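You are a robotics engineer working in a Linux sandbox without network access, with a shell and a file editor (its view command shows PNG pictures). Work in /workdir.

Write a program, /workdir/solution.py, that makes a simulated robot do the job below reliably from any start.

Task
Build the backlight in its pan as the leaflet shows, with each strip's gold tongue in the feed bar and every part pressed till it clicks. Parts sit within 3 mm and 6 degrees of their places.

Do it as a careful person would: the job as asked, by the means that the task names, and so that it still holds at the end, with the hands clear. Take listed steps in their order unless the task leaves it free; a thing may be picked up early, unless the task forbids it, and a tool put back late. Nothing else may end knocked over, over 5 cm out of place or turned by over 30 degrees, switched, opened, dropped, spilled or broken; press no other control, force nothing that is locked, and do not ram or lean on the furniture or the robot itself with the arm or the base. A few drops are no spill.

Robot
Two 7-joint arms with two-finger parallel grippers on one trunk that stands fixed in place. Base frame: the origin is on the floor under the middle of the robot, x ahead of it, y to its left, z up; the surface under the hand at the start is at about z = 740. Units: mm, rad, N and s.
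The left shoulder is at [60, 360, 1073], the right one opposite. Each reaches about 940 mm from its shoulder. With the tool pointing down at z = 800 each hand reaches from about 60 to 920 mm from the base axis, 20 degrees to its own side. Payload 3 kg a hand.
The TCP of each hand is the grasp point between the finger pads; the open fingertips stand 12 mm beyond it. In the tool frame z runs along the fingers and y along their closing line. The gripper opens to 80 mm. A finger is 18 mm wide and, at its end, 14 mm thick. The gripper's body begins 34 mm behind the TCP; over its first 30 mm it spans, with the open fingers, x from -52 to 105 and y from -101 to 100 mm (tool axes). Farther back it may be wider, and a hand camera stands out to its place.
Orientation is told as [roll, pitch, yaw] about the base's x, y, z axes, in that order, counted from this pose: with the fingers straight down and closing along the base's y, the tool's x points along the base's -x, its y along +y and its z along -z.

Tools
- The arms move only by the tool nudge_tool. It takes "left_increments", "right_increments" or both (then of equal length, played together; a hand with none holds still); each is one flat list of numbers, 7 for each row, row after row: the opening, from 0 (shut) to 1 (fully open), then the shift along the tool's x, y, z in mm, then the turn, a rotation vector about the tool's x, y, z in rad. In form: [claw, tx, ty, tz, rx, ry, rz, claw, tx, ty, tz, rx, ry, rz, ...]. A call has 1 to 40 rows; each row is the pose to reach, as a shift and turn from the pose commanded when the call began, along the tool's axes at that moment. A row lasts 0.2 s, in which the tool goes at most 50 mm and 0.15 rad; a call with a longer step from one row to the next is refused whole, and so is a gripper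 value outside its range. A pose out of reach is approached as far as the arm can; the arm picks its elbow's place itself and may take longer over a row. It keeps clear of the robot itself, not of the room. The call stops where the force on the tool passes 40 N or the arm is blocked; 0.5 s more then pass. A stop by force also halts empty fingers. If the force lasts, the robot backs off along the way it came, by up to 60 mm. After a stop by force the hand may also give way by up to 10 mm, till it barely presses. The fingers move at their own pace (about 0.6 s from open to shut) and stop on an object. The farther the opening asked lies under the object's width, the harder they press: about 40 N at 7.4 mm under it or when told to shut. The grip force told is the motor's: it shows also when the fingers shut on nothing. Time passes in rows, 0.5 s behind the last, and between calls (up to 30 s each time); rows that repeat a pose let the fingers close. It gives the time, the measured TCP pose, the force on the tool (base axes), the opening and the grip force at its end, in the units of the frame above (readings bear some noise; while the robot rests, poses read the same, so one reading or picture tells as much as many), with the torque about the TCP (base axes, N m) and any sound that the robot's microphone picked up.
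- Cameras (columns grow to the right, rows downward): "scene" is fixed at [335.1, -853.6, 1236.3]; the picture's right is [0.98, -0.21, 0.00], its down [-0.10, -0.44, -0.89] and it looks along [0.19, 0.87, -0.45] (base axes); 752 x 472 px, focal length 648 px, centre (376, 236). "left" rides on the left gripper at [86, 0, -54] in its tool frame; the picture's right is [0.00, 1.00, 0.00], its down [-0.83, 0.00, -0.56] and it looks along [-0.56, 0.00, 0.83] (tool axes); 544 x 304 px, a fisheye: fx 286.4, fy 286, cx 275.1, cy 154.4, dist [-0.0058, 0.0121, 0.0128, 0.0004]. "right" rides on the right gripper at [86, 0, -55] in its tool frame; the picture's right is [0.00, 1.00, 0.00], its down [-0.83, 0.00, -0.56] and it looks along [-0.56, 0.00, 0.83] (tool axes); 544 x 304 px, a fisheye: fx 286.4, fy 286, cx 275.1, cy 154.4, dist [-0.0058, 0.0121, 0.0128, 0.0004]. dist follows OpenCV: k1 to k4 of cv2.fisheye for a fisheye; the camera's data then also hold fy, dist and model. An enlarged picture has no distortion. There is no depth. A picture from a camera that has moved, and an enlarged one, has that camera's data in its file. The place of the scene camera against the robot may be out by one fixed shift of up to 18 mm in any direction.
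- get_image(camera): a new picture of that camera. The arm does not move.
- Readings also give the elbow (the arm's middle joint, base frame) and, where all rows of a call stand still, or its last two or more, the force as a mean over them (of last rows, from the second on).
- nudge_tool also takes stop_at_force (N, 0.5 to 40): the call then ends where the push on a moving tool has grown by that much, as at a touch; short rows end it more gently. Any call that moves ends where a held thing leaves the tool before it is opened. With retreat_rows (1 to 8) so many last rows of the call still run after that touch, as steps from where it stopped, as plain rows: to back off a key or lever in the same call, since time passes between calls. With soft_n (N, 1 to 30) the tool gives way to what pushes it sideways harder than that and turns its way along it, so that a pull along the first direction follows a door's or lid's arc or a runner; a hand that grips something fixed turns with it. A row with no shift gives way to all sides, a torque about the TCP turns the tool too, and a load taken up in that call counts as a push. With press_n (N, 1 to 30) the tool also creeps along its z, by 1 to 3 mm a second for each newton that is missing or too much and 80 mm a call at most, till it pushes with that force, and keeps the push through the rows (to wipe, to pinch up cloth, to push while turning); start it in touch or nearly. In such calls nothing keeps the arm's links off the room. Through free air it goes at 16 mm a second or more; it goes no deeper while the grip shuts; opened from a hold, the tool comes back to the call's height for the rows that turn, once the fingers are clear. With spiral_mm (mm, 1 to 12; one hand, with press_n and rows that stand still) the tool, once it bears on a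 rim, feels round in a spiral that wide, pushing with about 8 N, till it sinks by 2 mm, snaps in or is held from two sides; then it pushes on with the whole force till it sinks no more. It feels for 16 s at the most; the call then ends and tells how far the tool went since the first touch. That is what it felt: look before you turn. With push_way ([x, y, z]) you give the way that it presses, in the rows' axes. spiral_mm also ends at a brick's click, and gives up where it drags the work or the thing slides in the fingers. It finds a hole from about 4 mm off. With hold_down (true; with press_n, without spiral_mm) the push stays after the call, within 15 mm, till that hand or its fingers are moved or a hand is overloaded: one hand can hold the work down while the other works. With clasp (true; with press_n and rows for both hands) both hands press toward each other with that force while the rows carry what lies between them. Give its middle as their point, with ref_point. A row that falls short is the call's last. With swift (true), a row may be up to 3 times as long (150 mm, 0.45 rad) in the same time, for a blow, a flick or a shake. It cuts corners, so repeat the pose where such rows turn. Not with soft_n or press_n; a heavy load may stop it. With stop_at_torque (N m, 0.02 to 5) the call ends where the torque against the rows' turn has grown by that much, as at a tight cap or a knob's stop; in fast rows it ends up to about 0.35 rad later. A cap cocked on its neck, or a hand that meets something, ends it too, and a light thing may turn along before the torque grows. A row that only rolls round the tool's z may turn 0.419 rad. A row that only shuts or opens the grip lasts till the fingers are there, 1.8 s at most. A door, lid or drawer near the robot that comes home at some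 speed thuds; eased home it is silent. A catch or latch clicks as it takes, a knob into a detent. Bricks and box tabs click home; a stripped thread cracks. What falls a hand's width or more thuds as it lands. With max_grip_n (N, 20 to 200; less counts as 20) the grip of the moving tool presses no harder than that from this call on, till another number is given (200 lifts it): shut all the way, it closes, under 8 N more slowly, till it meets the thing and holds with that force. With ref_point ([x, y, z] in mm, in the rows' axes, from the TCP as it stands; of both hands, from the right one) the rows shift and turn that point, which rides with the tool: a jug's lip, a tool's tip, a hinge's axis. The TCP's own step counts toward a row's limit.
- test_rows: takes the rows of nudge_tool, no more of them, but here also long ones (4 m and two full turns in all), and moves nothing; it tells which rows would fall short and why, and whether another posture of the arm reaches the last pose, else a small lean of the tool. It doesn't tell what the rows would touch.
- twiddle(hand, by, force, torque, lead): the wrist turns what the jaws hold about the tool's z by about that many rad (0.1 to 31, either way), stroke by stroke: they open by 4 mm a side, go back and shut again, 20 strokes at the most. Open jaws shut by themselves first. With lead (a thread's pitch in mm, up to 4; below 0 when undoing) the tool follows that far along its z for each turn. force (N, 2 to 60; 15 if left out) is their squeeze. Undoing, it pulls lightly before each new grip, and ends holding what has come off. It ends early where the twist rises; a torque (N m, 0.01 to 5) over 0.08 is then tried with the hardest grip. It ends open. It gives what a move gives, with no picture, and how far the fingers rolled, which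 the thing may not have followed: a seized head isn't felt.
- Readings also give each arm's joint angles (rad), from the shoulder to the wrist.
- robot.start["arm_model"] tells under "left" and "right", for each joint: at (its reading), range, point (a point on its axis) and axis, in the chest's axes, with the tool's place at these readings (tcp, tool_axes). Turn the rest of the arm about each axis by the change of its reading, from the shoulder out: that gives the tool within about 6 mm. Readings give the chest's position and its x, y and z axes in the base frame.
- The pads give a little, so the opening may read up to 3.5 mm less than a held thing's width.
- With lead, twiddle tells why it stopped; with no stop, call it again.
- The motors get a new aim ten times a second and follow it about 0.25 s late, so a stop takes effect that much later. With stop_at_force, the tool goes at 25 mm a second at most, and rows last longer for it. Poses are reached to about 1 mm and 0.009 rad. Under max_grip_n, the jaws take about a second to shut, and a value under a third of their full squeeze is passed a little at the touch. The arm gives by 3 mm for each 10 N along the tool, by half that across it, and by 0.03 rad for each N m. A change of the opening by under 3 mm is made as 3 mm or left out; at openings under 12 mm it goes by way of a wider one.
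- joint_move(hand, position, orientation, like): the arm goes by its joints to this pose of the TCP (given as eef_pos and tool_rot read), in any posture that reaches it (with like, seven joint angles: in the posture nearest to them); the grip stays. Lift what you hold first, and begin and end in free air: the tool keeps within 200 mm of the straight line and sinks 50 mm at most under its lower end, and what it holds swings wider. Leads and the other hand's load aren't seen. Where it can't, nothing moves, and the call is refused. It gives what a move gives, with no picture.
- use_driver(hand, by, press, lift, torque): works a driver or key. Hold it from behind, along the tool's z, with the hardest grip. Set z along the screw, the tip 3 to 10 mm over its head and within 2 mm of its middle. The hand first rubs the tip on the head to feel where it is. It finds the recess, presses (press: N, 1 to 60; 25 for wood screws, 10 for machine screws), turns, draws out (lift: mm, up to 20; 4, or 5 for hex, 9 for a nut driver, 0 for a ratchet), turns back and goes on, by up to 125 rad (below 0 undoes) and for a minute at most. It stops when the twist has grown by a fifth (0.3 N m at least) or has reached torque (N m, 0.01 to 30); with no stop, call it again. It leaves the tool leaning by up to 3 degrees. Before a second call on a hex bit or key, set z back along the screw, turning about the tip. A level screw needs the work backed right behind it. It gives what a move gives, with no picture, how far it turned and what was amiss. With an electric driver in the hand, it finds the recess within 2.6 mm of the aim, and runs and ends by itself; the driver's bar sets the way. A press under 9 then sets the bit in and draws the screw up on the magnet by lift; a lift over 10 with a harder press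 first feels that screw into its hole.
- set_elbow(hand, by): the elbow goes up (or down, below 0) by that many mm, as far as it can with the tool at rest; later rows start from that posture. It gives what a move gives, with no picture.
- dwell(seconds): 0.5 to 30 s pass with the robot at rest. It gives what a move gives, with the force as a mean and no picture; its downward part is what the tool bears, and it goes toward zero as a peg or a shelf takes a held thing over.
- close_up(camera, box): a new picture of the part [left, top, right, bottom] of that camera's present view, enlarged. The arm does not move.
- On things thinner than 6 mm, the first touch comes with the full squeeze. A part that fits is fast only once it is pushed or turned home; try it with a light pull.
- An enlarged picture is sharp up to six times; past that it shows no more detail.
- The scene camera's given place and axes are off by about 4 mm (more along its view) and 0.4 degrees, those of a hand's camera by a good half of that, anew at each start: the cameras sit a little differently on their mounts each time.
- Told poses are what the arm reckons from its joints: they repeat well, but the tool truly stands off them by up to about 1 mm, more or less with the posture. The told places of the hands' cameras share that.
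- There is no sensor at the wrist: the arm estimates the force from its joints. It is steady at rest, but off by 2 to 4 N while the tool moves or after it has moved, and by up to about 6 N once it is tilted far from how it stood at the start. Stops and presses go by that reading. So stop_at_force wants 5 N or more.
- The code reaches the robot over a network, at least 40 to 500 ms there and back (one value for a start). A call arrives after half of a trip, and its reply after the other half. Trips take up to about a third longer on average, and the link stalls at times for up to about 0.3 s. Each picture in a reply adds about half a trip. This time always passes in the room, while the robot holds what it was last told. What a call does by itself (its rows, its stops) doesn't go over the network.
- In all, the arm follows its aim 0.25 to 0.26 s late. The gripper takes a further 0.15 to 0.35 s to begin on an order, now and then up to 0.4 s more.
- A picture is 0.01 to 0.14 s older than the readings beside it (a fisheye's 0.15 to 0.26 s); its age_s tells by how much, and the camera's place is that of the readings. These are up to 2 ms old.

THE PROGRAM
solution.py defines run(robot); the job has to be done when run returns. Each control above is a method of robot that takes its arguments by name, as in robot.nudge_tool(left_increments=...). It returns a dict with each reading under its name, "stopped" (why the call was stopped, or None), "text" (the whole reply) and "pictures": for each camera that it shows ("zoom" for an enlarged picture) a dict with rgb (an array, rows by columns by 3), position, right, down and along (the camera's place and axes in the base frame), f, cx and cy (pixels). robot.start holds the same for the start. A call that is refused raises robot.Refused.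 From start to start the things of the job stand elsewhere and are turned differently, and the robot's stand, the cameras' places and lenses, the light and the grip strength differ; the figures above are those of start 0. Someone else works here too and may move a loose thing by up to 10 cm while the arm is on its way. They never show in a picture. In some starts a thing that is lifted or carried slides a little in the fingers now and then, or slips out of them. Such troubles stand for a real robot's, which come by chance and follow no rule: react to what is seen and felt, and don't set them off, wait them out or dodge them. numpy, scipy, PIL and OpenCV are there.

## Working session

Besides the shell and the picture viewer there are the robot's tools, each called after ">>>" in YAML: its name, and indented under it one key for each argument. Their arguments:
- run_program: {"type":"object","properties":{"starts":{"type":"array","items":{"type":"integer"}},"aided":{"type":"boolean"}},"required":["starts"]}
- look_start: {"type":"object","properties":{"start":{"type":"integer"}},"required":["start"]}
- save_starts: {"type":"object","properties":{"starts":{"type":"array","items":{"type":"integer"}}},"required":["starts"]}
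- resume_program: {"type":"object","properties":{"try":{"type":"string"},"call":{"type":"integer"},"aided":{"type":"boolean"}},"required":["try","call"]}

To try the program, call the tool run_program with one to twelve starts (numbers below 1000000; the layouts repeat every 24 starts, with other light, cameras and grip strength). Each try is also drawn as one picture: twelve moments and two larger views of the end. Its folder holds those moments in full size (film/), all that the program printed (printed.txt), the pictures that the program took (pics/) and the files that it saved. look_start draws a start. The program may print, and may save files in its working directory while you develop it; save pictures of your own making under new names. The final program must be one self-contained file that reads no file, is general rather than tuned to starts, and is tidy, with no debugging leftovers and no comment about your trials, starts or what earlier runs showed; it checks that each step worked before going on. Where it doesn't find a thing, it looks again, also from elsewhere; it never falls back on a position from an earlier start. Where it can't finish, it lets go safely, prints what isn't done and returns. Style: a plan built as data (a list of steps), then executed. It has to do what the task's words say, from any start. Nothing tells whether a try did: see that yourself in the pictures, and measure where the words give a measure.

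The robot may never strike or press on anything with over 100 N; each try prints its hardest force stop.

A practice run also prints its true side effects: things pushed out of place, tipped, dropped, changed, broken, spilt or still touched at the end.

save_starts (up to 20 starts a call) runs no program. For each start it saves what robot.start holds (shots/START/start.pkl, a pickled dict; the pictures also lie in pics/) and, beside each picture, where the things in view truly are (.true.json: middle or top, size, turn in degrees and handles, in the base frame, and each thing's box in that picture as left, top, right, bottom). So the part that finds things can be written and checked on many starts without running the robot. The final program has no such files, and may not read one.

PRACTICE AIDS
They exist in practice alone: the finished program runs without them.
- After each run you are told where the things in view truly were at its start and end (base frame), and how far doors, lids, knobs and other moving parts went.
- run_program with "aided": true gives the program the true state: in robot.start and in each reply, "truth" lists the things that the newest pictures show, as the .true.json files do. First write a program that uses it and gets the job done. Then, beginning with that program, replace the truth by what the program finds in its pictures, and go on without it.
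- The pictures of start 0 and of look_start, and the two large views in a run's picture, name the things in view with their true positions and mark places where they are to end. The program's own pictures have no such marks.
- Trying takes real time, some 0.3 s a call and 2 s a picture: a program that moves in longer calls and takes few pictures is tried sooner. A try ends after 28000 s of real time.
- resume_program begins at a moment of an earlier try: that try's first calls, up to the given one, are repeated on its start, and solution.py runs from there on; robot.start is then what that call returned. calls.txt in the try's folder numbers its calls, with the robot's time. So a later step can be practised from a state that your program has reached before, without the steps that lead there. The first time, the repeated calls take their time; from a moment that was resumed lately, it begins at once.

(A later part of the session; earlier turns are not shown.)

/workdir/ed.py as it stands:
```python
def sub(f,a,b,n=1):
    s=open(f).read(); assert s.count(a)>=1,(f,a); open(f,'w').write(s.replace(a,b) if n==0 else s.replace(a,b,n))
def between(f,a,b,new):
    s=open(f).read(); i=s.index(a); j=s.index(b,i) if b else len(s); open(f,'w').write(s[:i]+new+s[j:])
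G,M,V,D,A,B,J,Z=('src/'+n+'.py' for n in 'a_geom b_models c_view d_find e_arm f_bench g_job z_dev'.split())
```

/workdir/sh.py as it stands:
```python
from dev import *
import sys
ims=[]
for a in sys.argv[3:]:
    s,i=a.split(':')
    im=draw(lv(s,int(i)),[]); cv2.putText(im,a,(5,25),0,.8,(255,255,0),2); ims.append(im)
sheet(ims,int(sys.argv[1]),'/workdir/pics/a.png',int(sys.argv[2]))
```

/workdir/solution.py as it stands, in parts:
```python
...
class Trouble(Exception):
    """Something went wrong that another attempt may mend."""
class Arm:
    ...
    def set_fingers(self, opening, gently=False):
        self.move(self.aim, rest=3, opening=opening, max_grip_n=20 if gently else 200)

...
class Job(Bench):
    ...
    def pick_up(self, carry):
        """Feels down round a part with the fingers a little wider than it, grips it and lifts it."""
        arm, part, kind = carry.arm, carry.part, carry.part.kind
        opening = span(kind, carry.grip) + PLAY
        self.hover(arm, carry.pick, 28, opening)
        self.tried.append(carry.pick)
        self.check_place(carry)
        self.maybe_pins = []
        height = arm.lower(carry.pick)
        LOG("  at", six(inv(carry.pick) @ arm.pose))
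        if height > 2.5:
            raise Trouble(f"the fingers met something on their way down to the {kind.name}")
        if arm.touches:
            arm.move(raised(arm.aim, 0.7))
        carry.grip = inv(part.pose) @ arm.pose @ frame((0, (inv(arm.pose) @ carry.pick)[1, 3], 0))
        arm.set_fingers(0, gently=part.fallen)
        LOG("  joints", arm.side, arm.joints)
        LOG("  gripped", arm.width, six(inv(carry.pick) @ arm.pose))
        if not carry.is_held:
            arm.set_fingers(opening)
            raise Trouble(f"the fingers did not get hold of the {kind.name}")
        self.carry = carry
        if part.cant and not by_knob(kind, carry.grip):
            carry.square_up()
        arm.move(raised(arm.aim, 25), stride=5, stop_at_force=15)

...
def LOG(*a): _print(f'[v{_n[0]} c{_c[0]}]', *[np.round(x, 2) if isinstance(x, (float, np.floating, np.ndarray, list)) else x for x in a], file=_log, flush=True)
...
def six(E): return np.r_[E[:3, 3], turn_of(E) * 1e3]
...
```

>>> run_program:
  starts: [301,303,304,305,306,308,310,311]

```text
start 301: the program ran to its end; ended at 1100 s after 535 calls; force stops 0; side effects: none; picture: runs/047_start301/film.png
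truly, at the start (base frame, mm): green feed bar middle [519.0, 40.0, 769.0], turned 0.0 degrees; short light strip middle [689.0, 104.0, 768.0], turned 0.0 degrees; short light strip middle [689.0, 150.0, 768.0], turned -180.0 degrees; short light strip middle [689.0, 196.0, 768.0], turned 0.0 degrees; short light strip middle [689.0, -284.0, 768.0], turned -180.0 degrees; white support pin middle [543.0, -339.0, 763.0], turned 23.0 degrees; white support pin middle [543.0, -149.0, 763.0], turned 107.0 degrees; white support pin middle [554.0, -375.0, 763.0], turned -3.0 degrees; white support pin middle [514.0, -92.0, 763.0], turned 95.0 degrees; white support pin middle [470.0, -315.0, 746.0], turned -147.0 degrees; black end rail middle [687.0, -332.0, 758.0], turned -90.0 degrees; black end rail middle [687.0, -378.0, 758.0], turned -90.0 degrees; blue screen spray middle [522.0, -440.0, 795.0], turned -90.0 degrees; green polish jar middle [522.0, 262.0, 769.0], turned -90.0 degrees; red screen brush middle [518.0, 322.0, 785.0], turned -90.0 degrees; yellow swab tube middle [518.0, -498.0, 780.0], turned -90.0 degrees
truly, at the end (base frame, mm): green feed bar middle [685.0, 37.0, 765.0], turned 90.0 degrees; short light strip middle [613.0, -92.0, 768.0], turned -90.0 degrees; short light strip middle [661.0, -91.0, 768.0], turned -90.0 degrees; short light strip middle [709.0, -91.0, 768.0], turned -90.0 degrees; short light strip middle [757.0, -91.0, 768.0], turned -90.0 degrees; white support pin middle [637.0, -174.0, 768.0], turned -140.0 degrees; white support pin middle [733.0, -14.0, 768.0], turned 105.0 degrees; white support pin middle [685.0, -94.0, 768.0], turned -34.0 degrees; white support pin middle [733.0, -174.0, 768.0], turned 139.0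 degrees; white support pin middle [637.0, -14.0, 768.0], turned 4.0 degrees; black end rail middle [685.0, 62.0, 776.0], turned -90.0 degrees; black end rail middle [685.0, -241.0, 776.0], turned -90.0 degrees; yellow swab tube middle [518.0, -498.0, 780.0], turned -90.0 degrees; blue screen spray middle [522.0, -440.0, 795.0], turned -90.0 degrees; red screen brush middle [518.0, 322.0, 785.0], turned -90.0 degrees; grey replacement remote middle [587.0, 555.0, 749.0], turned 2.0 degrees
support pin at (-48, -85) of the pan: no support pin is to be seen
Every part has clicked home.
seated 12 real 1038 cpu 44

start 303: the program ran to its end; ended at 657 s after 367 calls; force stops 0; side effects: none; picture: runs/047_start303/film.png
truly, at the start (base frame, mm): green feed bar middle [419.0, 40.0, 769.0], turned 0.0 degrees; short light strip middle [589.0, 104.0, 768.0], turned 0.0 degrees; short light strip middle [589.0, 150.0, 768.0], turned -180.0 degrees; short light strip middle [589.0, 196.0, 768.0], turned 0.0 degrees; short light strip middle [589.0, -284.0, 768.0], turned -180.0 degrees; white support pin middle [384.0, -214.0, 763.0], turned -179.0 degrees; white support pin middle [411.0, -205.0, 763.0], turned -87.0 degrees; white support pin middle [456.0, -384.0, 763.0], turned 126.0 degrees; white support pin middle [434.0, -83.0, 763.0], turned 38.0 degrees; white support pin middle [461.0, -234.0, 763.0], turned 136.0 degrees; black end rail middle [587.0, -332.0, 758.0], turned -90.0 degrees; black end rail middle [587.0, -378.0, 758.0], turned -90.0 degrees; green polish jar middle [422.0, 262.0, 769.0], turned -90.0 degrees; backlight pan middle [585.0, -90.0, 765.0], turned -90.0 degrees; red screen brush middle [418.0, 322.0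, 785.0], turned -90.0 degrees; blue screen spray middle [422.0, -440.0, 795.0], turned -90.0 degrees
truly, at the end (base frame, mm): green feed bar middle [585.0, 37.0, 765.0], turned -90.0 degrees; short light strip middle [513.0, -91.0, 768.0], turned -90.0 degrees; short light strip middle [561.0, -91.0, 768.0], turned -90.0 degrees; short light strip middle [609.0, -91.0, 768.0], turned -90.0 degrees; short light strip middle [657.0, -91.0, 768.0], turned -90.0 degrees; white support pin middle [585.0, -94.0, 768.0], turned -179.0 degrees; white support pin middle [537.0, -14.0, 768.0], turned -71.0 degrees; white support pin middle [537.0, -174.0, 768.0], turned -167.0 degrees; white support pin middle [633.0, -14.0, 768.0], turned 40.0 degrees; white support pin middle [633.0, -174.0, 768.0], turned 135.0 degrees; black end rail middle [585.0, 62.0, 776.0], turned -90.0 degrees; black end rail middle [584.0, -241.0, 776.0], turned -90.0 degrees; blue screen spray middle [422.0, -440.0, 795.0], turned -90.0 degrees; yellow swab tube middle [418.0, -498.0, 780.0], turned -90.0 degrees; red screen brush middle [418.0, 322.0, 785.0], turned -90.0 degrees; grey replacement remote middle [487.0, 555.0, 749.0], turned 2.0 degrees
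Every part has clicked home.
seated 12 real 707 cpu 33

start 304: the program ran to its end; ended at 667 s after 388 calls; force stops 0; side effects: none; picture: runs/047_start304/film.png
truly, at the start (base frame, mm): green feed bar middle [419.0, 90.0, 769.0], turned 0.0 degrees; short light strip middle [589.0, 154.0, 768.0], turned 0.0 degrees; short light strip middle [589.0, 200.0, 768.0], turned -180.0 degrees; short light strip middle [589.0, 246.0, 768.0], turned 0.0 degrees; short light strip middle [589.0, -234.0, 768.0], turned -180.0 degrees; white support pin middle [387.0, -314.0, 763.0], turned -148.0 degrees; white support pin middle [462.0, -292.0, 763.0], turned 171.0 degrees; white support pin middle [453.0, -336.0, 763.0], turned 168.0 degrees; white support pin middle [442.0, -49.0, 763.0], turned 7.0 degrees; white support pin middle [412.0, -33.0, 763.0], turned 161.0 degrees; black end rail middle [587.0, -282.0, 758.0], turned -90.0 degrees; black end rail middle [587.0, -328.0, 758.0], turned -90.0 degrees; green polish jar middle [422.0, 312.0, 769.0], turned -90.0 degrees; red screen brush middle [418.0, 372.0, 785.0], turned -90.0 degrees; screen care caddy middle [602.0, 385.0, 755.0], turned -90.0 degrees; blue screen spray middle [422.0, -390.0, 795.0], turned -90.0 degrees
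truly, at the end (base frame, mm): green feed bar middle [584.0, 87.0, 765.0], turned -90.0 degrees; short light strip middle [561.0, -41.0, 768.0], turned -90.0 degrees; short light strip middle [609.0, -41.0, 768.0], turned -90.0 degrees; short light strip middle [657.0, -41.0, 768.0], turned -90.0 degrees; short light strip middle [513.0, -41.0, 768.0], turned -90.0 degrees; white support pin middle [536.0, 36.0, 768.0], turned -88.0 degrees; white support pin middle [585.0, -44.0, 768.0], turned 155.0 degrees; white support pin middle [537.0, -124.0, 768.0], turned 78.0 degrees; white support pin middle [632.0, 36.0, 768.0], turned 11.0 degrees; white support pin middle [633.0, -124.0, 768.0], turned 161.0 degrees; black end rail middle [584.0, 112.0, 776.0], turned -90.0 degrees; black end rail middle [585.0, -191.0, 776.0], turned -90.0 degrees; yellow swab tube middle [418.0, -448.0, 780.0], turned -90.0 degrees; blue screen spray middle [422.0, -390.0, 795.0], turned -90.0 degrees; red screen brush middle [418.0, 372.0, 785.0], turned -90.0 degrees; green polish jar middle [422.0, 312.0, 769.0], turned -90.0 degrees
Every part has clicked home.
seated 12 real 714 cpu 32

start 305: the program ran to its end; ended at 917 s after 504 calls; force stops 0; side effects: none; picture: runs/047_start305/film.png
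truly, at the start (base frame, mm): green feed bar middle [419.0, 40.0, 769.0], turned 0.0 degrees; short light strip middle [589.0, 104.0, 768.0], turned 0.0 degrees; short light strip middle [589.0, 150.0, 768.0], turned -180.0 degrees; short light strip middle [589.0, 196.0, 768.0], turned 0.0 degrees; short light strip middle [589.0, -284.0, 768.0], turned -180.0 degrees; white support pin middle [388.0, 59.0, 763.0], turned -114.0 degrees; white support pin middle [419.0, -80.0, 763.0], turned -137.0 degrees; white support pin middle [461.0, -54.0, 763.0], turned -88.0 degrees; white support pin middle [384.0, -87.0, 763.0], turned 110.0 degrees; white support pin middle [427.0, -347.0, 763.0], turned 138.0 degrees; black end rail middle [587.0, -332.0, 758.0], turned -90.0 degrees; black end rail middle [587.0, -378.0, 758.0], turned -90.0 degrees; blue screen spray middle [422.0, -440.0, 795.0], turned -90.0 degrees; screen care caddy middle [602.0, 335.0, 755.0], turned -90.0 degrees; green polish jar middle [422.0, 262.0, 769.0], turned -90.0 degrees; red screen brush middle [418.0, 322.0, 785.0], turned -90.0 degrees
truly, at the end (base frame, mm): green feed bar middle [585.0, 37.0, 765.0], turned -90.0 degrees; short light strip middle [513.0, -91.0, 768.0], turned -90.0 degrees; short light strip middle [561.0, -91.0, 768.0], turned -90.0 degrees; short light strip middle [609.0, -91.0, 768.0], turned -90.0 degrees; short light strip middle [657.0, -92.0, 768.0], turned -90.0 degrees; white support pin middle [633.0, -174.0, 768.0], turned -115.0 degrees; white support pin middle [633.0, -14.0, 768.0], turned -138.0 degrees; white support pin middle [537.0, -174.0, 768.0], turned 0.0 degrees; white support pin middle [537.0, -14.0, 768.0], turned 112.0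 degrees; white support pin middle [585.0, -94.0, 768.0], turned 94.0 degrees; black end rail middle [585.0, 62.0, 776.0], turned -90.0 degrees; black end rail middle [584.0, -241.0, 776.0], turned -90.0 degrees; blue screen spray middle [422.0, -440.0, 795.0], turned -90.0 degrees; yellow swab tube middle [418.0, -498.0, 780.0], turned -90.0 degrees; red screen brush middle [418.0, 322.0, 785.0], turned -90.0 degrees; grey replacement remote middle [487.0, 555.0, 749.0], turned 2.0 degrees
support pin at (-48, 75) of the pan: no support pin is to be seen
end rail at (0, -152) of the pan: the right arm was stopped in row 6 (right hand): the held thing left the tool; the commanded pose is now the measured one
Every part has clicked home.
seated 12 real 963 cpu 48

start 306: the program ran to its end; ended at 746 s after 370 calls; force stops 0; side effects: none; picture: runs/047_start306/film.png
truly, at the start (base frame, mm): green feed bar middle [319.0, 140.0, 769.0], turned 0.0 degrees; short light strip middle [489.0, 204.0, 768.0], turned 0.0 degrees; short light strip middle [489.0, 250.0, 768.0], turned 180.0 degrees; short light strip middle [489.0, 296.0, 768.0], turned 0.0 degrees; short light strip middle [489.0, -184.0, 768.0], turned 180.0 degrees; white support pin middle [319.0, 7.0, 763.0], turned -4.0 degrees; white support pin middle [342.0, -103.0, 763.0], turned -137.0 degrees; white support pin middle [319.0, -249.0, 763.0], turned 68.0 degrees; white support pin middle [371.0, -253.0, 763.0], turned -162.0 degrees; white support pin middle [304.0, -75.0, 763.0], turned 130.0 degrees; black end rail middle [487.0, -232.0, 758.0], turned -90.0 degrees; black end rail middle [487.0, -278.0, 758.0], turned -90.0 degrees; orange dust blower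 middle [632.0, -355.0, 792.0], turned -90.0 degrees; red screen brush middle [318.0, 422.0, 785.0], turned -90.0 degrees; screen care caddy middle [502.0, 435.0, 755.0], turned -90.0 degrees; green polish jar middle [322.0, 362.0, 769.0], turned -90.0 degrees
truly, at the end (base frame, mm): green feed bar middle [485.0, 136.0, 765.0], turned 90.0 degrees; short light strip middle [413.0, 8.0, 768.0], turned -90.0 degrees; short light strip middle [509.0, 8.0, 768.0], turned -90.0 degrees; short light strip middle [557.0, 8.0, 768.0], turned -90.0 degrees; short light strip middle [461.0, 8.0, 768.0], turned -90.0 degrees; white support pin middle [485.0, 5.0, 768.0], turned -49.0 degrees; white support pin middle [533.0, 85.0, 768.0], turned -138.0 degrees; white support pin middle [437.0, -75.0, 768.0], turned 113.0 degrees; white support pin middle [533.0, -75.0, 768.0], turned -176.0 degrees; white support pin middle [437.0, 85.0, 768.0], turned 131.0 degrees; black end rail middle [485.0, 162.0, 776.0], turned -90.0 degrees; black end rail middle [485.0, -141.0, 776.0], turned -90.0 degrees; red screen brush middle [318.0, 422.0, 785.0], turned -90.0 degrees; yellow swab tube middle [318.0, -398.0, 780.0], turned -90.0 degrees; blue screen spray middle [322.0, -340.0, 795.0], turned -90.0 degrees; green polish jar middle [322.0, 362.0, 769.0], turned -90.0 degrees
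Every part has clicked home.
seated 12 real 782 cpu 33

start 308: the program ran to its end; ended at 803 s after 440 calls; force stops 1, the hardest at 40 N; side effects: none; picture: runs/047_start308/film.png
truly, at the start (base frame, mm): green feed bar middle [419.0, 90.0, 769.0], turned 0.0 degrees; short light strip middle [589.0, 154.0, 768.0], turned 0.0 degrees; short light strip middle [589.0, 200.0, 768.0], turned -180.0 degrees; short light strip middle [589.0, 246.0, 768.0], turned 0.0 degrees; short light strip middle [589.0, -234.0, 768.0], turned -180.0 degrees; white support pin middle [425.0, 214.0, 763.0], turned -114.0 degrees; white support pin middle [467.0, -282.0, 763.0], turned -90.0 degrees; white support pin middle [390.0, -233.0, 763.0], turned -101.0 degrees; white support pin middle [396.0, -283.0, 763.0], turned 175.0 degrees; white support pin middle [387.0, -337.0, 763.0], turned -165.0 degrees; black end rail middle [587.0, -282.0, 758.0], turned -90.0 degrees; black end rail middle [587.0, -328.0, 758.0], turned -90.0 degrees; orange dust blower middle [732.0, -405.0, 792.0], turned -90.0 degrees; purple screen cloth middle [563.0, -450.0, 759.0], its own corners [[495.0, -359.0, 759.0], [568.0, -441.0, 741.0], [616.0, -495.0, 741.0], [592.0, -347.0, 740.0]], 24% lying open; blue screen spray middle [422.0, -390.0, 795.0], turned -90.0 degrees; green polish jar middle [422.0, 312.0, 769.0], turned -90.0 degrees
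truly, at the end (base frame, mm): green feed bar middle [585.0, 87.0, 765.0], turned -90.0 degrees; short light strip middle [513.0, -41.0, 768.0], turned -90.0 degrees; short light strip middle [561.0, -41.0, 768.0], turned -90.0 degrees; short light strip middle [609.0, -41.0, 768.0], turned -90.0 degrees; short light strip middle [657.0, -41.0, 768.0], turned -90.0 degrees; white support pin middle [633.0, 36.0, 768.0], turned -67.0 degrees; white support pin middle [633.0, -124.0, 768.0], turned -103.0 degrees; white support pin middle [585.0, -44.0, 768.0], turned -102.0 degrees; white support pin middle [537.0, 36.0, 768.0], turned 117.0 degrees; white support pin middle [537.0, -124.0, 768.0], turned -104.0 degrees; black end rail middle [585.0, 112.0, 776.0], turned -90.0 degrees; black end rail middle [585.0, -191.0, 776.0], turned -90.0 degrees; yellow swab tube middle [418.0, -448.0, 780.0], turned -90.0 degrees; blue screen spray middle [422.0, -390.0, 795.0], turned -90.0 degrees; red screen brush middle [418.0, 372.0, 785.0], turned -90.0 degrees; green polish jar middle [422.0, 312.0, 769.0], turned -90.0 degrees
support pin at (48, 75) of the pan: the left arm was stopped in row 1 (left hand): the force on the tool passed its limit at 40 N (the readings are from after the stop); the commanded pose is now the measured one
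Every part has clicked home.
seated 12 real 873 cpu 38

start 310: the program ran to its end; ended at 747 s after 373 calls; force stops 0; side effects: none; picture: runs/047_start310/film.png
truly, at the start (base frame, mm): green feed bar middle [469.0, 90.0, 769.0], turned 0.0 degrees; short light strip middle [639.0, 154.0, 768.0], turned 0.0 degrees; short light strip middle [639.0, 200.0, 768.0], turned 180.0 degrees; short light strip middle [639.0, 246.0, 768.0], turned 0.0 degrees; short light strip middle [639.0, -234.0, 768.0], turned 180.0 degrees; white support pin middle [499.0, -172.0, 763.0], turned 137.0 degrees; white support pin middle [456.0, -159.0, 763.0], turned 93.0 degrees; white support pin middle [452.0, -314.0, 763.0], turned 85.0 degrees; white support pin middle [445.0, -30.0, 763.0], turned 42.0 degrees; white support pin middle [507.0, -42.0, 763.0], turned -94.0 degrees; black end rail middle [637.0, -282.0, 758.0], turned -90.0 degrees; black end rail middle [637.0, -328.0, 758.0], turned -90.0 degrees; red screen brush middle [468.0, 372.0, 785.0], turned -90.0 degrees; green polish jar middle [472.0, 312.0, 769.0], turned -90.0 degrees; screen care caddy middle [652.0, 385.0, 755.0], turned -90.0 degrees; backlight pan middle [635.0, -40.0, 765.0], turned -90.0 degrees
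truly, at the end (base frame, mm): green feed bar middle [636.0, 86.0, 765.0], turned 90.0 degrees; short light strip middle [564.0, -42.0, 768.0], turned -90.0 degrees; short light strip middle [612.0, -42.0, 768.0], turned -90.0 degrees; short light strip middle [660.0, -42.0, 768.0], turned -90.0 degrees; short light strip middle [708.0, -41.0, 768.0], turned -90.0 degrees; white support pin middle [684.0, -124.0, 768.0], turned 135.0 degrees; white support pin middle [588.0, -125.0, 768.0], turned 123.0 degrees; white support pin middle [588.0, 35.0, 768.0], turned 159.0 degrees; white support pin middle [636.0, -45.0, 768.0], turned 42.0 degrees; white support pin middle [684.0, 36.0, 768.0], turned -97.0 degrees; black end rail middle [635.0, 112.0, 776.0], turned -90.0 degrees; black end rail middle [636.0, -191.0, 776.0], turned -90.0 degrees; yellow swab tube middle [468.0, -448.0, 780.0], turned -90.0 degrees; blue screen spray middle [472.0, -390.0, 795.0], turned -90.0 degrees; red screen brush middle [468.0, 372.0, 785.0], turned -90.0 degrees; green polish jar middle [472.0, 312.0, 769.0], turned -90.0 degrees
Every part has clicked home.
seated 12 real 751 cpu 33

start 311: the program ran to its end; ended at 810 s after 377 calls; force stops 0; side effects: none; picture: runs/047_start311/film.png
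truly, at the start (base frame, mm): green feed bar middle [419.0, -10.0, 769.0], turned 0.0 degrees; short light strip middle [589.0, 54.0, 768.0], turned 0.0 degrees; short light strip middle [589.0, 100.0, 768.0], turned -180.0 degrees; short light strip middle [589.0, 146.0, 768.0], turned 0.0 degrees; short light strip middle [589.0, -334.0, 768.0], turned -180.0 degrees; white support pin middle [384.0, -315.0, 763.0], turned -165.0 degrees; white support pin middle [387.0, -410.0, 763.0], turned -78.0 degrees; white support pin middle [451.0, -89.0, 763.0], turned 31.0 degrees; white support pin middle [430.0, -417.0, 763.0], turned 164.0 degrees; white support pin middle [412.0, -293.0, 763.0], turned 7.0 degrees; black end rail middle [587.0, -382.0, 758.0], turned -90.0 degrees; black end rail middle [587.0, -428.0, 758.0], turned -90.0 degrees; blue screen spray middle [422.0, -490.0, 795.0], turned -90.0 degrees; yellow swab tube middle [418.0, -548.0, 780.0], turned -90.0 degrees; purple screen cloth middle [563.0, -550.0, 759.0], its own corners [[495.0, -459.0, 759.0], [568.0, -541.0, 741.0], [616.0, -595.0, 741.0], [592.0, -447.0, 740.0]], 24% lying open; orange dust blower middle [732.0, -505.0, 792.0], turned -90.0 degrees
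truly, at the end (base frame, mm): green feed bar middle [585.0, -13.0, 765.0], turned -90.0 degrees; short light strip middle [513.0, -141.0, 768.0], turned -90.0 degrees; short light strip middle [657.0, -141.0, 768.0], turned -90.0 degrees; short light strip middle [561.0, -141.0, 768.0], turned -90.0 degrees; short light strip middle [609.0, -141.0, 768.0], turned -90.0 degrees; white support pin middle [633.0, -224.0, 768.0], turned -167.0 degrees; white support pin middle [585.0, -144.0, 768.0], turned -19.0 degrees; white support pin middle [633.0, -64.0, 768.0], turned 45.0 degrees; white support pin middle [537.0, -224.0, 768.0], turned 44.0 degrees; white support pin middle [537.0, -64.0, 768.0], turned -98.0 degrees; black end rail middle [585.0, 12.0, 776.0], turned -90.0 degrees; black end rail middle [584.0, -291.0, 776.0], turned -90.0 degrees; blue screen spray middle [422.0, -490.0, 795.0], turned -90.0 degrees; yellow swab tube middle [418.0, -548.0, 780.0], turned -90.0 degrees; grey replacement remote middle [487.0, 505.0, 749.0], turned 2.0 degrees; red screen brush middle [418.0, 272.0, 785.0], turned -90.0 degrees
Every part has clicked home.
seated 12 real 805 cpu 32
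```

```bash
cd /workdir; ./final.sh; cp solution.py final_047.py; rm -rf src_047; cp -r src src_047; for s in runs/047_*; do awk '/end rail at \(0, 152\) of the pan$/{f=1} f' $s/log.txt | grep -E "threaded|down|hold|press" | sed 's/  */ /g; s/\[ /[/g; s/^\[[^]]*\] //' | awk '$1=="hold"{printf "| hp%s s%s ",$6,$8} $1=="threaded"{printf "th%s ",$4} $1=="down"{printf "d%s ",$2} $1=="press"{printf "P%s:%s ",$2,$3}'; echo; done; grep -B14 -A3 "passed its limit" runs/047_start308/log.txt | grep -vE "parked" | head -19 | cut -c1-170; grep -E "  pin |survey|PRINT|option.*\.[0-9][0-9]\] .*\] \[" runs/047_start301/log.txt | sed 's/  */ /g; s/\[ /[/g' | grep -v option | cut -c1-230 | tail -22
```

```text
unused set()
1684 lines
| hp12.48 s0.88 th4.12 d0.92 P24:-0.09 | hp15.56 s0.84 th4.42 d0.01 P24:-0.83 
| hp1.73 s0.98 th4.39 d0.99 P24:-0.47 | hp4.26 s0.89 th4.23 d0.33 P24:-0.9 
| hp1.4 s0.89 th4.05 d0.55 P24:-0.41 | hp1.64 s0.94 th4.74 d0.54 P24:-0.77 
| hp13.86 s0.91 th3.44 d1.54 P24:-0.55 | hp-6.01 s0.97 th4.73 d1.53 P24:-0.67 
| hp4.03 s0.98 th3.57 d0.77 P24:-0.99 | hp1.16 s0.89 th4.09 d0.49 P24:-0.77 
| hp-4.15 s0.87 th4.2 d0.7 P24:-0.45 | hp11.5 s0.91 th4.22 d0.02 P24:-0.99 
| hp2.01 s0.88 th4.3 d0.9 P24:-0.8 | hp7.06 s0.91 th3.79 d0.39 P24:-0.89 
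| hp1.37 s0.97 th4.82 d2.92 | hp2.89 s0.93 th4.04 d0.54 P24:-0.82 | hp4.5 s0.86 th4.23 d0.63 P24:-0.92 
[v29 c171]   pan [-0.53 -0.08  0.15  0.    0.   -2.84] 0.69
[v29 c181]   down 3.2 [-0.22 -0.25  3.2   0.68 -2.8   1.22] False
[v29 c186]   press 24 0.27 [-0.16 -0.09] 1 [0.5 0.7 1.5]
[v29 c187] support pin at (48, 75) of the pan
[v31 c192]   pin [-195.41 -192.91   11.12] [0. 0. 1.] 1.0
[v33 c196]   pin [-189.42 -243.05   11.1 ] [0. 0. 1.] 1.0
[v35 c200]   pin [-198.52 -297.43   11.56] [0. 0. 1.] 0.98
[v37 c204]   pin [-118.42 -242.12   11.36] [0. 0. 1.] 0.99
[v39 c209]   pin [-160.39  253.46   10.53] [0. 0. 1.] 0.96
[v39 c209]   option 0.71 left [ 0.  21.3] [-160.39  253.46   20.13    0.79   -0.  ] [48.  75.  26.1  0.  -0. ]
[v40 c212]   pre [0.05 0.5  0.03 0.   0.   0.  ] 0.99
[v40 c217]   at [-0.22 -0.18 -0.24 -4.   -2.01  3.6 ]
[v40 c218] EVENT nudge_tool None stopped in row 1 (left hand): the force on the tool passed its limit at 40 N (the readings are from after the stop); the commanded pose i
[v40 c218] PRINT support pin at (48, 75) of the pan: the left arm was stopped in row 1 (left hand): the force on the tool passed its limit at 40 N (the readings are from 
[v50 c240]   pan [-1.05  0.22  0.    0.    0.    0.76] 0.81
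[v50 c240] survey rail(2,-289,0) rail(2,-243,0)  pin(-118,-242,0)  pin(-160,256,0)  pin(-187,-245,-7)  pin(-195,-193,0)  pin(-201,-307,-18)
[v19 c42] survey rail(2,-242,0) rail(2,-288,0) trip(4,194,12) trip(4,-194,12) trip(4,240,12) trip(4,286,12) bar(-166,130,12) pin(-132,-286,0) pin(-141,-59,0) pin(-142,-250,0) pin(-171,-2,0) pin(-216,-228,-18)
[v31 c177] pin [-142.76 -59.77 10.83] [0. 0. 1.] 1.0
[v33 c181] pin [-171.79 -2.9 11.22] [0. 0. 1.] 0.98
[v35 c185] pin [-217.19 -225.69 -5.5 ] [-0.55 0.84 0. ] 0.88
[v39 c193] pin [-131.86 -285.87 10.67] [0. 0. 1.] 1.0
[v48 c299] pin [-160.85 -265.64 6.5 ] [-0.96 -0.28 0. ] 0.97
[v51 c328] pin [-159.76 -264.16 6.5 ] [0.71 0.71 0. ] 0.89
[v55 c355] pin [-164.91 -219.53 14.15] [0. 0. 1.] 0.99
[v57 c387] PRINT support pin at (-48, -85) of the pan: no support pin is to be seen
[v67 c408] survey rail(2,-243,0) rail(1,-288,0) pin(-147,-169,-7)
[v69 c413] pin [-147.33 -170.06 6.5 ] [-0.05 1. 0. ] 0.94
[v72 c434] pin [-159.92 -263.78 6.5 ] [-0.72 0.7 0. ] 0.98
[v76 c463] pin [-165.24 -219.66 13.89] [0. 0. 1.] 0.98
[v82 c535] PRINT Every part has clicked home.
```

```bash
cd /workdir && export OMP_NUM_THREADS=1 OPENBLAS_NUM_THREADS=1; sed -n '215,220p' runs/047_start308/calls.txt | cut -c1-260; grep -l "passed its limit" runs/0[2-4]*/printed.txt | wc -l; grep -H "passed its limit" runs/0{20,31,33,34,40,45,47}*/printed.txt | cut -c6-150; grep -A12 "survey rail(2,-289,0) rail(2,-243,0)  pin(-118" runs/047_start308/log.txt | cut -c1-140 | tail -11; python sh.py 3 450 047_308:38 047_308:39 047_308:40
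```

```text
215 403.7 s nudge_tool
216 406.2 s nudge_tool
217 408.3 s nudge_tool
218 409.5 s nudge_tool
219 410.5 s nudge_tool
220 414.4 s nudge_tool
9
047_start308/printed.txt:support pin at (48, 75) of the pan: the left arm was stopped in row 1 (left hand): the force on the tool passed its limi
[v52 c244]   pin [-117.52 -242.23   11.56] [0. 0. 1.] 1.0
[v54 c248]   pin [-188.62 -243.07   11.21] [0. 0. 1.] 1.0
[v56 c252]   pin [-194.51 -193.06   11.21] [0. 0. 1.] 1.0
[v58 c256]   pin [-197.7  -297.23   11.61] [0. 0. 1.] 0.99
[v58 c257]   parked right [-0.36 -0.78 -0.04  2.81 -0.03  1.11 -0.38]
[v60 c261]   pin [-160.38  254.34   10.76] [0. 0. 1.] 0.99
[v60 c261]   option 0.71 left [ 0.  21.3] [-160.38  254.34   20.36   -0.79   -0.  ] [48.  75.  26.1  0.  -0. ]
[v61 c264]   pre [ 0.14 -0.39 -0.09  0.    0.    0.  ] 0.98
[v61 c274]   at [ 0.35  0.67  0.45  2.   -2.   -1.6 ]
[v61 c275]   joints left [ 0.3   0.3   0.05  2.71 -0.12  0.13 -0.32]
[v61 c275]   gripped 12.1 [ 0.    0.68  0.   -0.   -0.    0.  ]
```

View /workdir/pics/a.png

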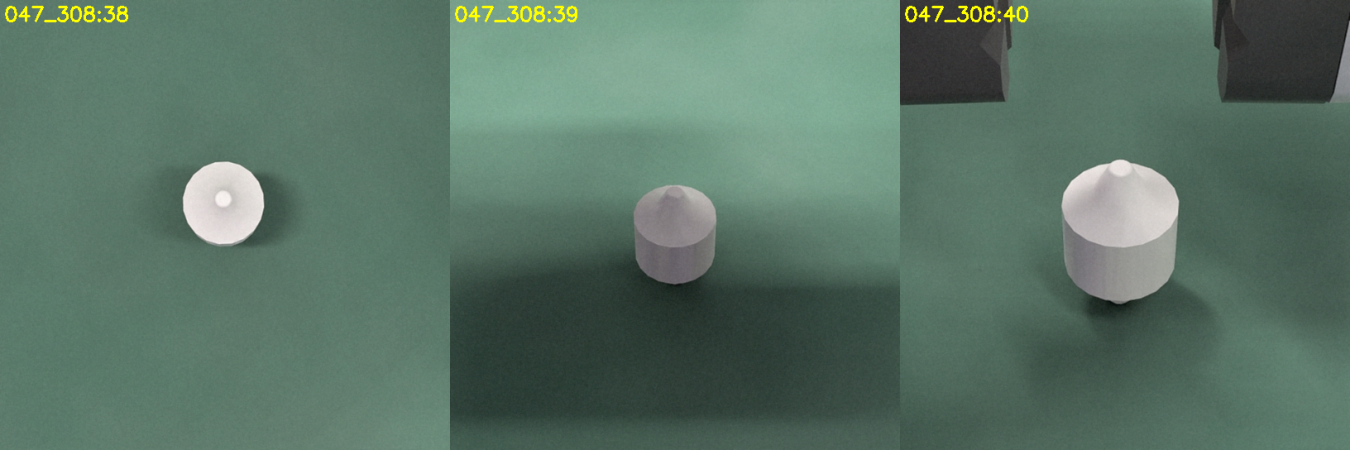

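```bash
cd /workdir && python - <<'E'
from ed import *
sub(J,'''        arm.set_fingers(0, gently=part.fallen)
        LOG("  joints", arm.side, arm.joints)
        LOG("  gripped", arm.width, six(inv(carry.pick) @ arm.pose))
        if not carry.is_held:
            arm.set_fingers(opening)
            raise Trouble(f"the fingers did not get hold of the {kind.name}")
''','''        try:
            arm.set_fingers(0, gently=part.fallen)
            LOG("  joints", arm.side, arm.joints)
            LOG("  gripped", arm.width, six(inv(carry.pick) @ arm.pose))
            if not carry.is_held:
                raise Trouble(f"the fingers did not get hold of the {kind.name}")
        except Trouble:
            arm.set_fingers(opening)
            raise
''')
E
./final.sh && cp solution.py final_048.py && rm -rf src_048 && cp -r src src_048 && grep -nE "LOG|DEBUG|open\(|pickle|truth" solution.py
```

```text
unused set()
1687 lines
```

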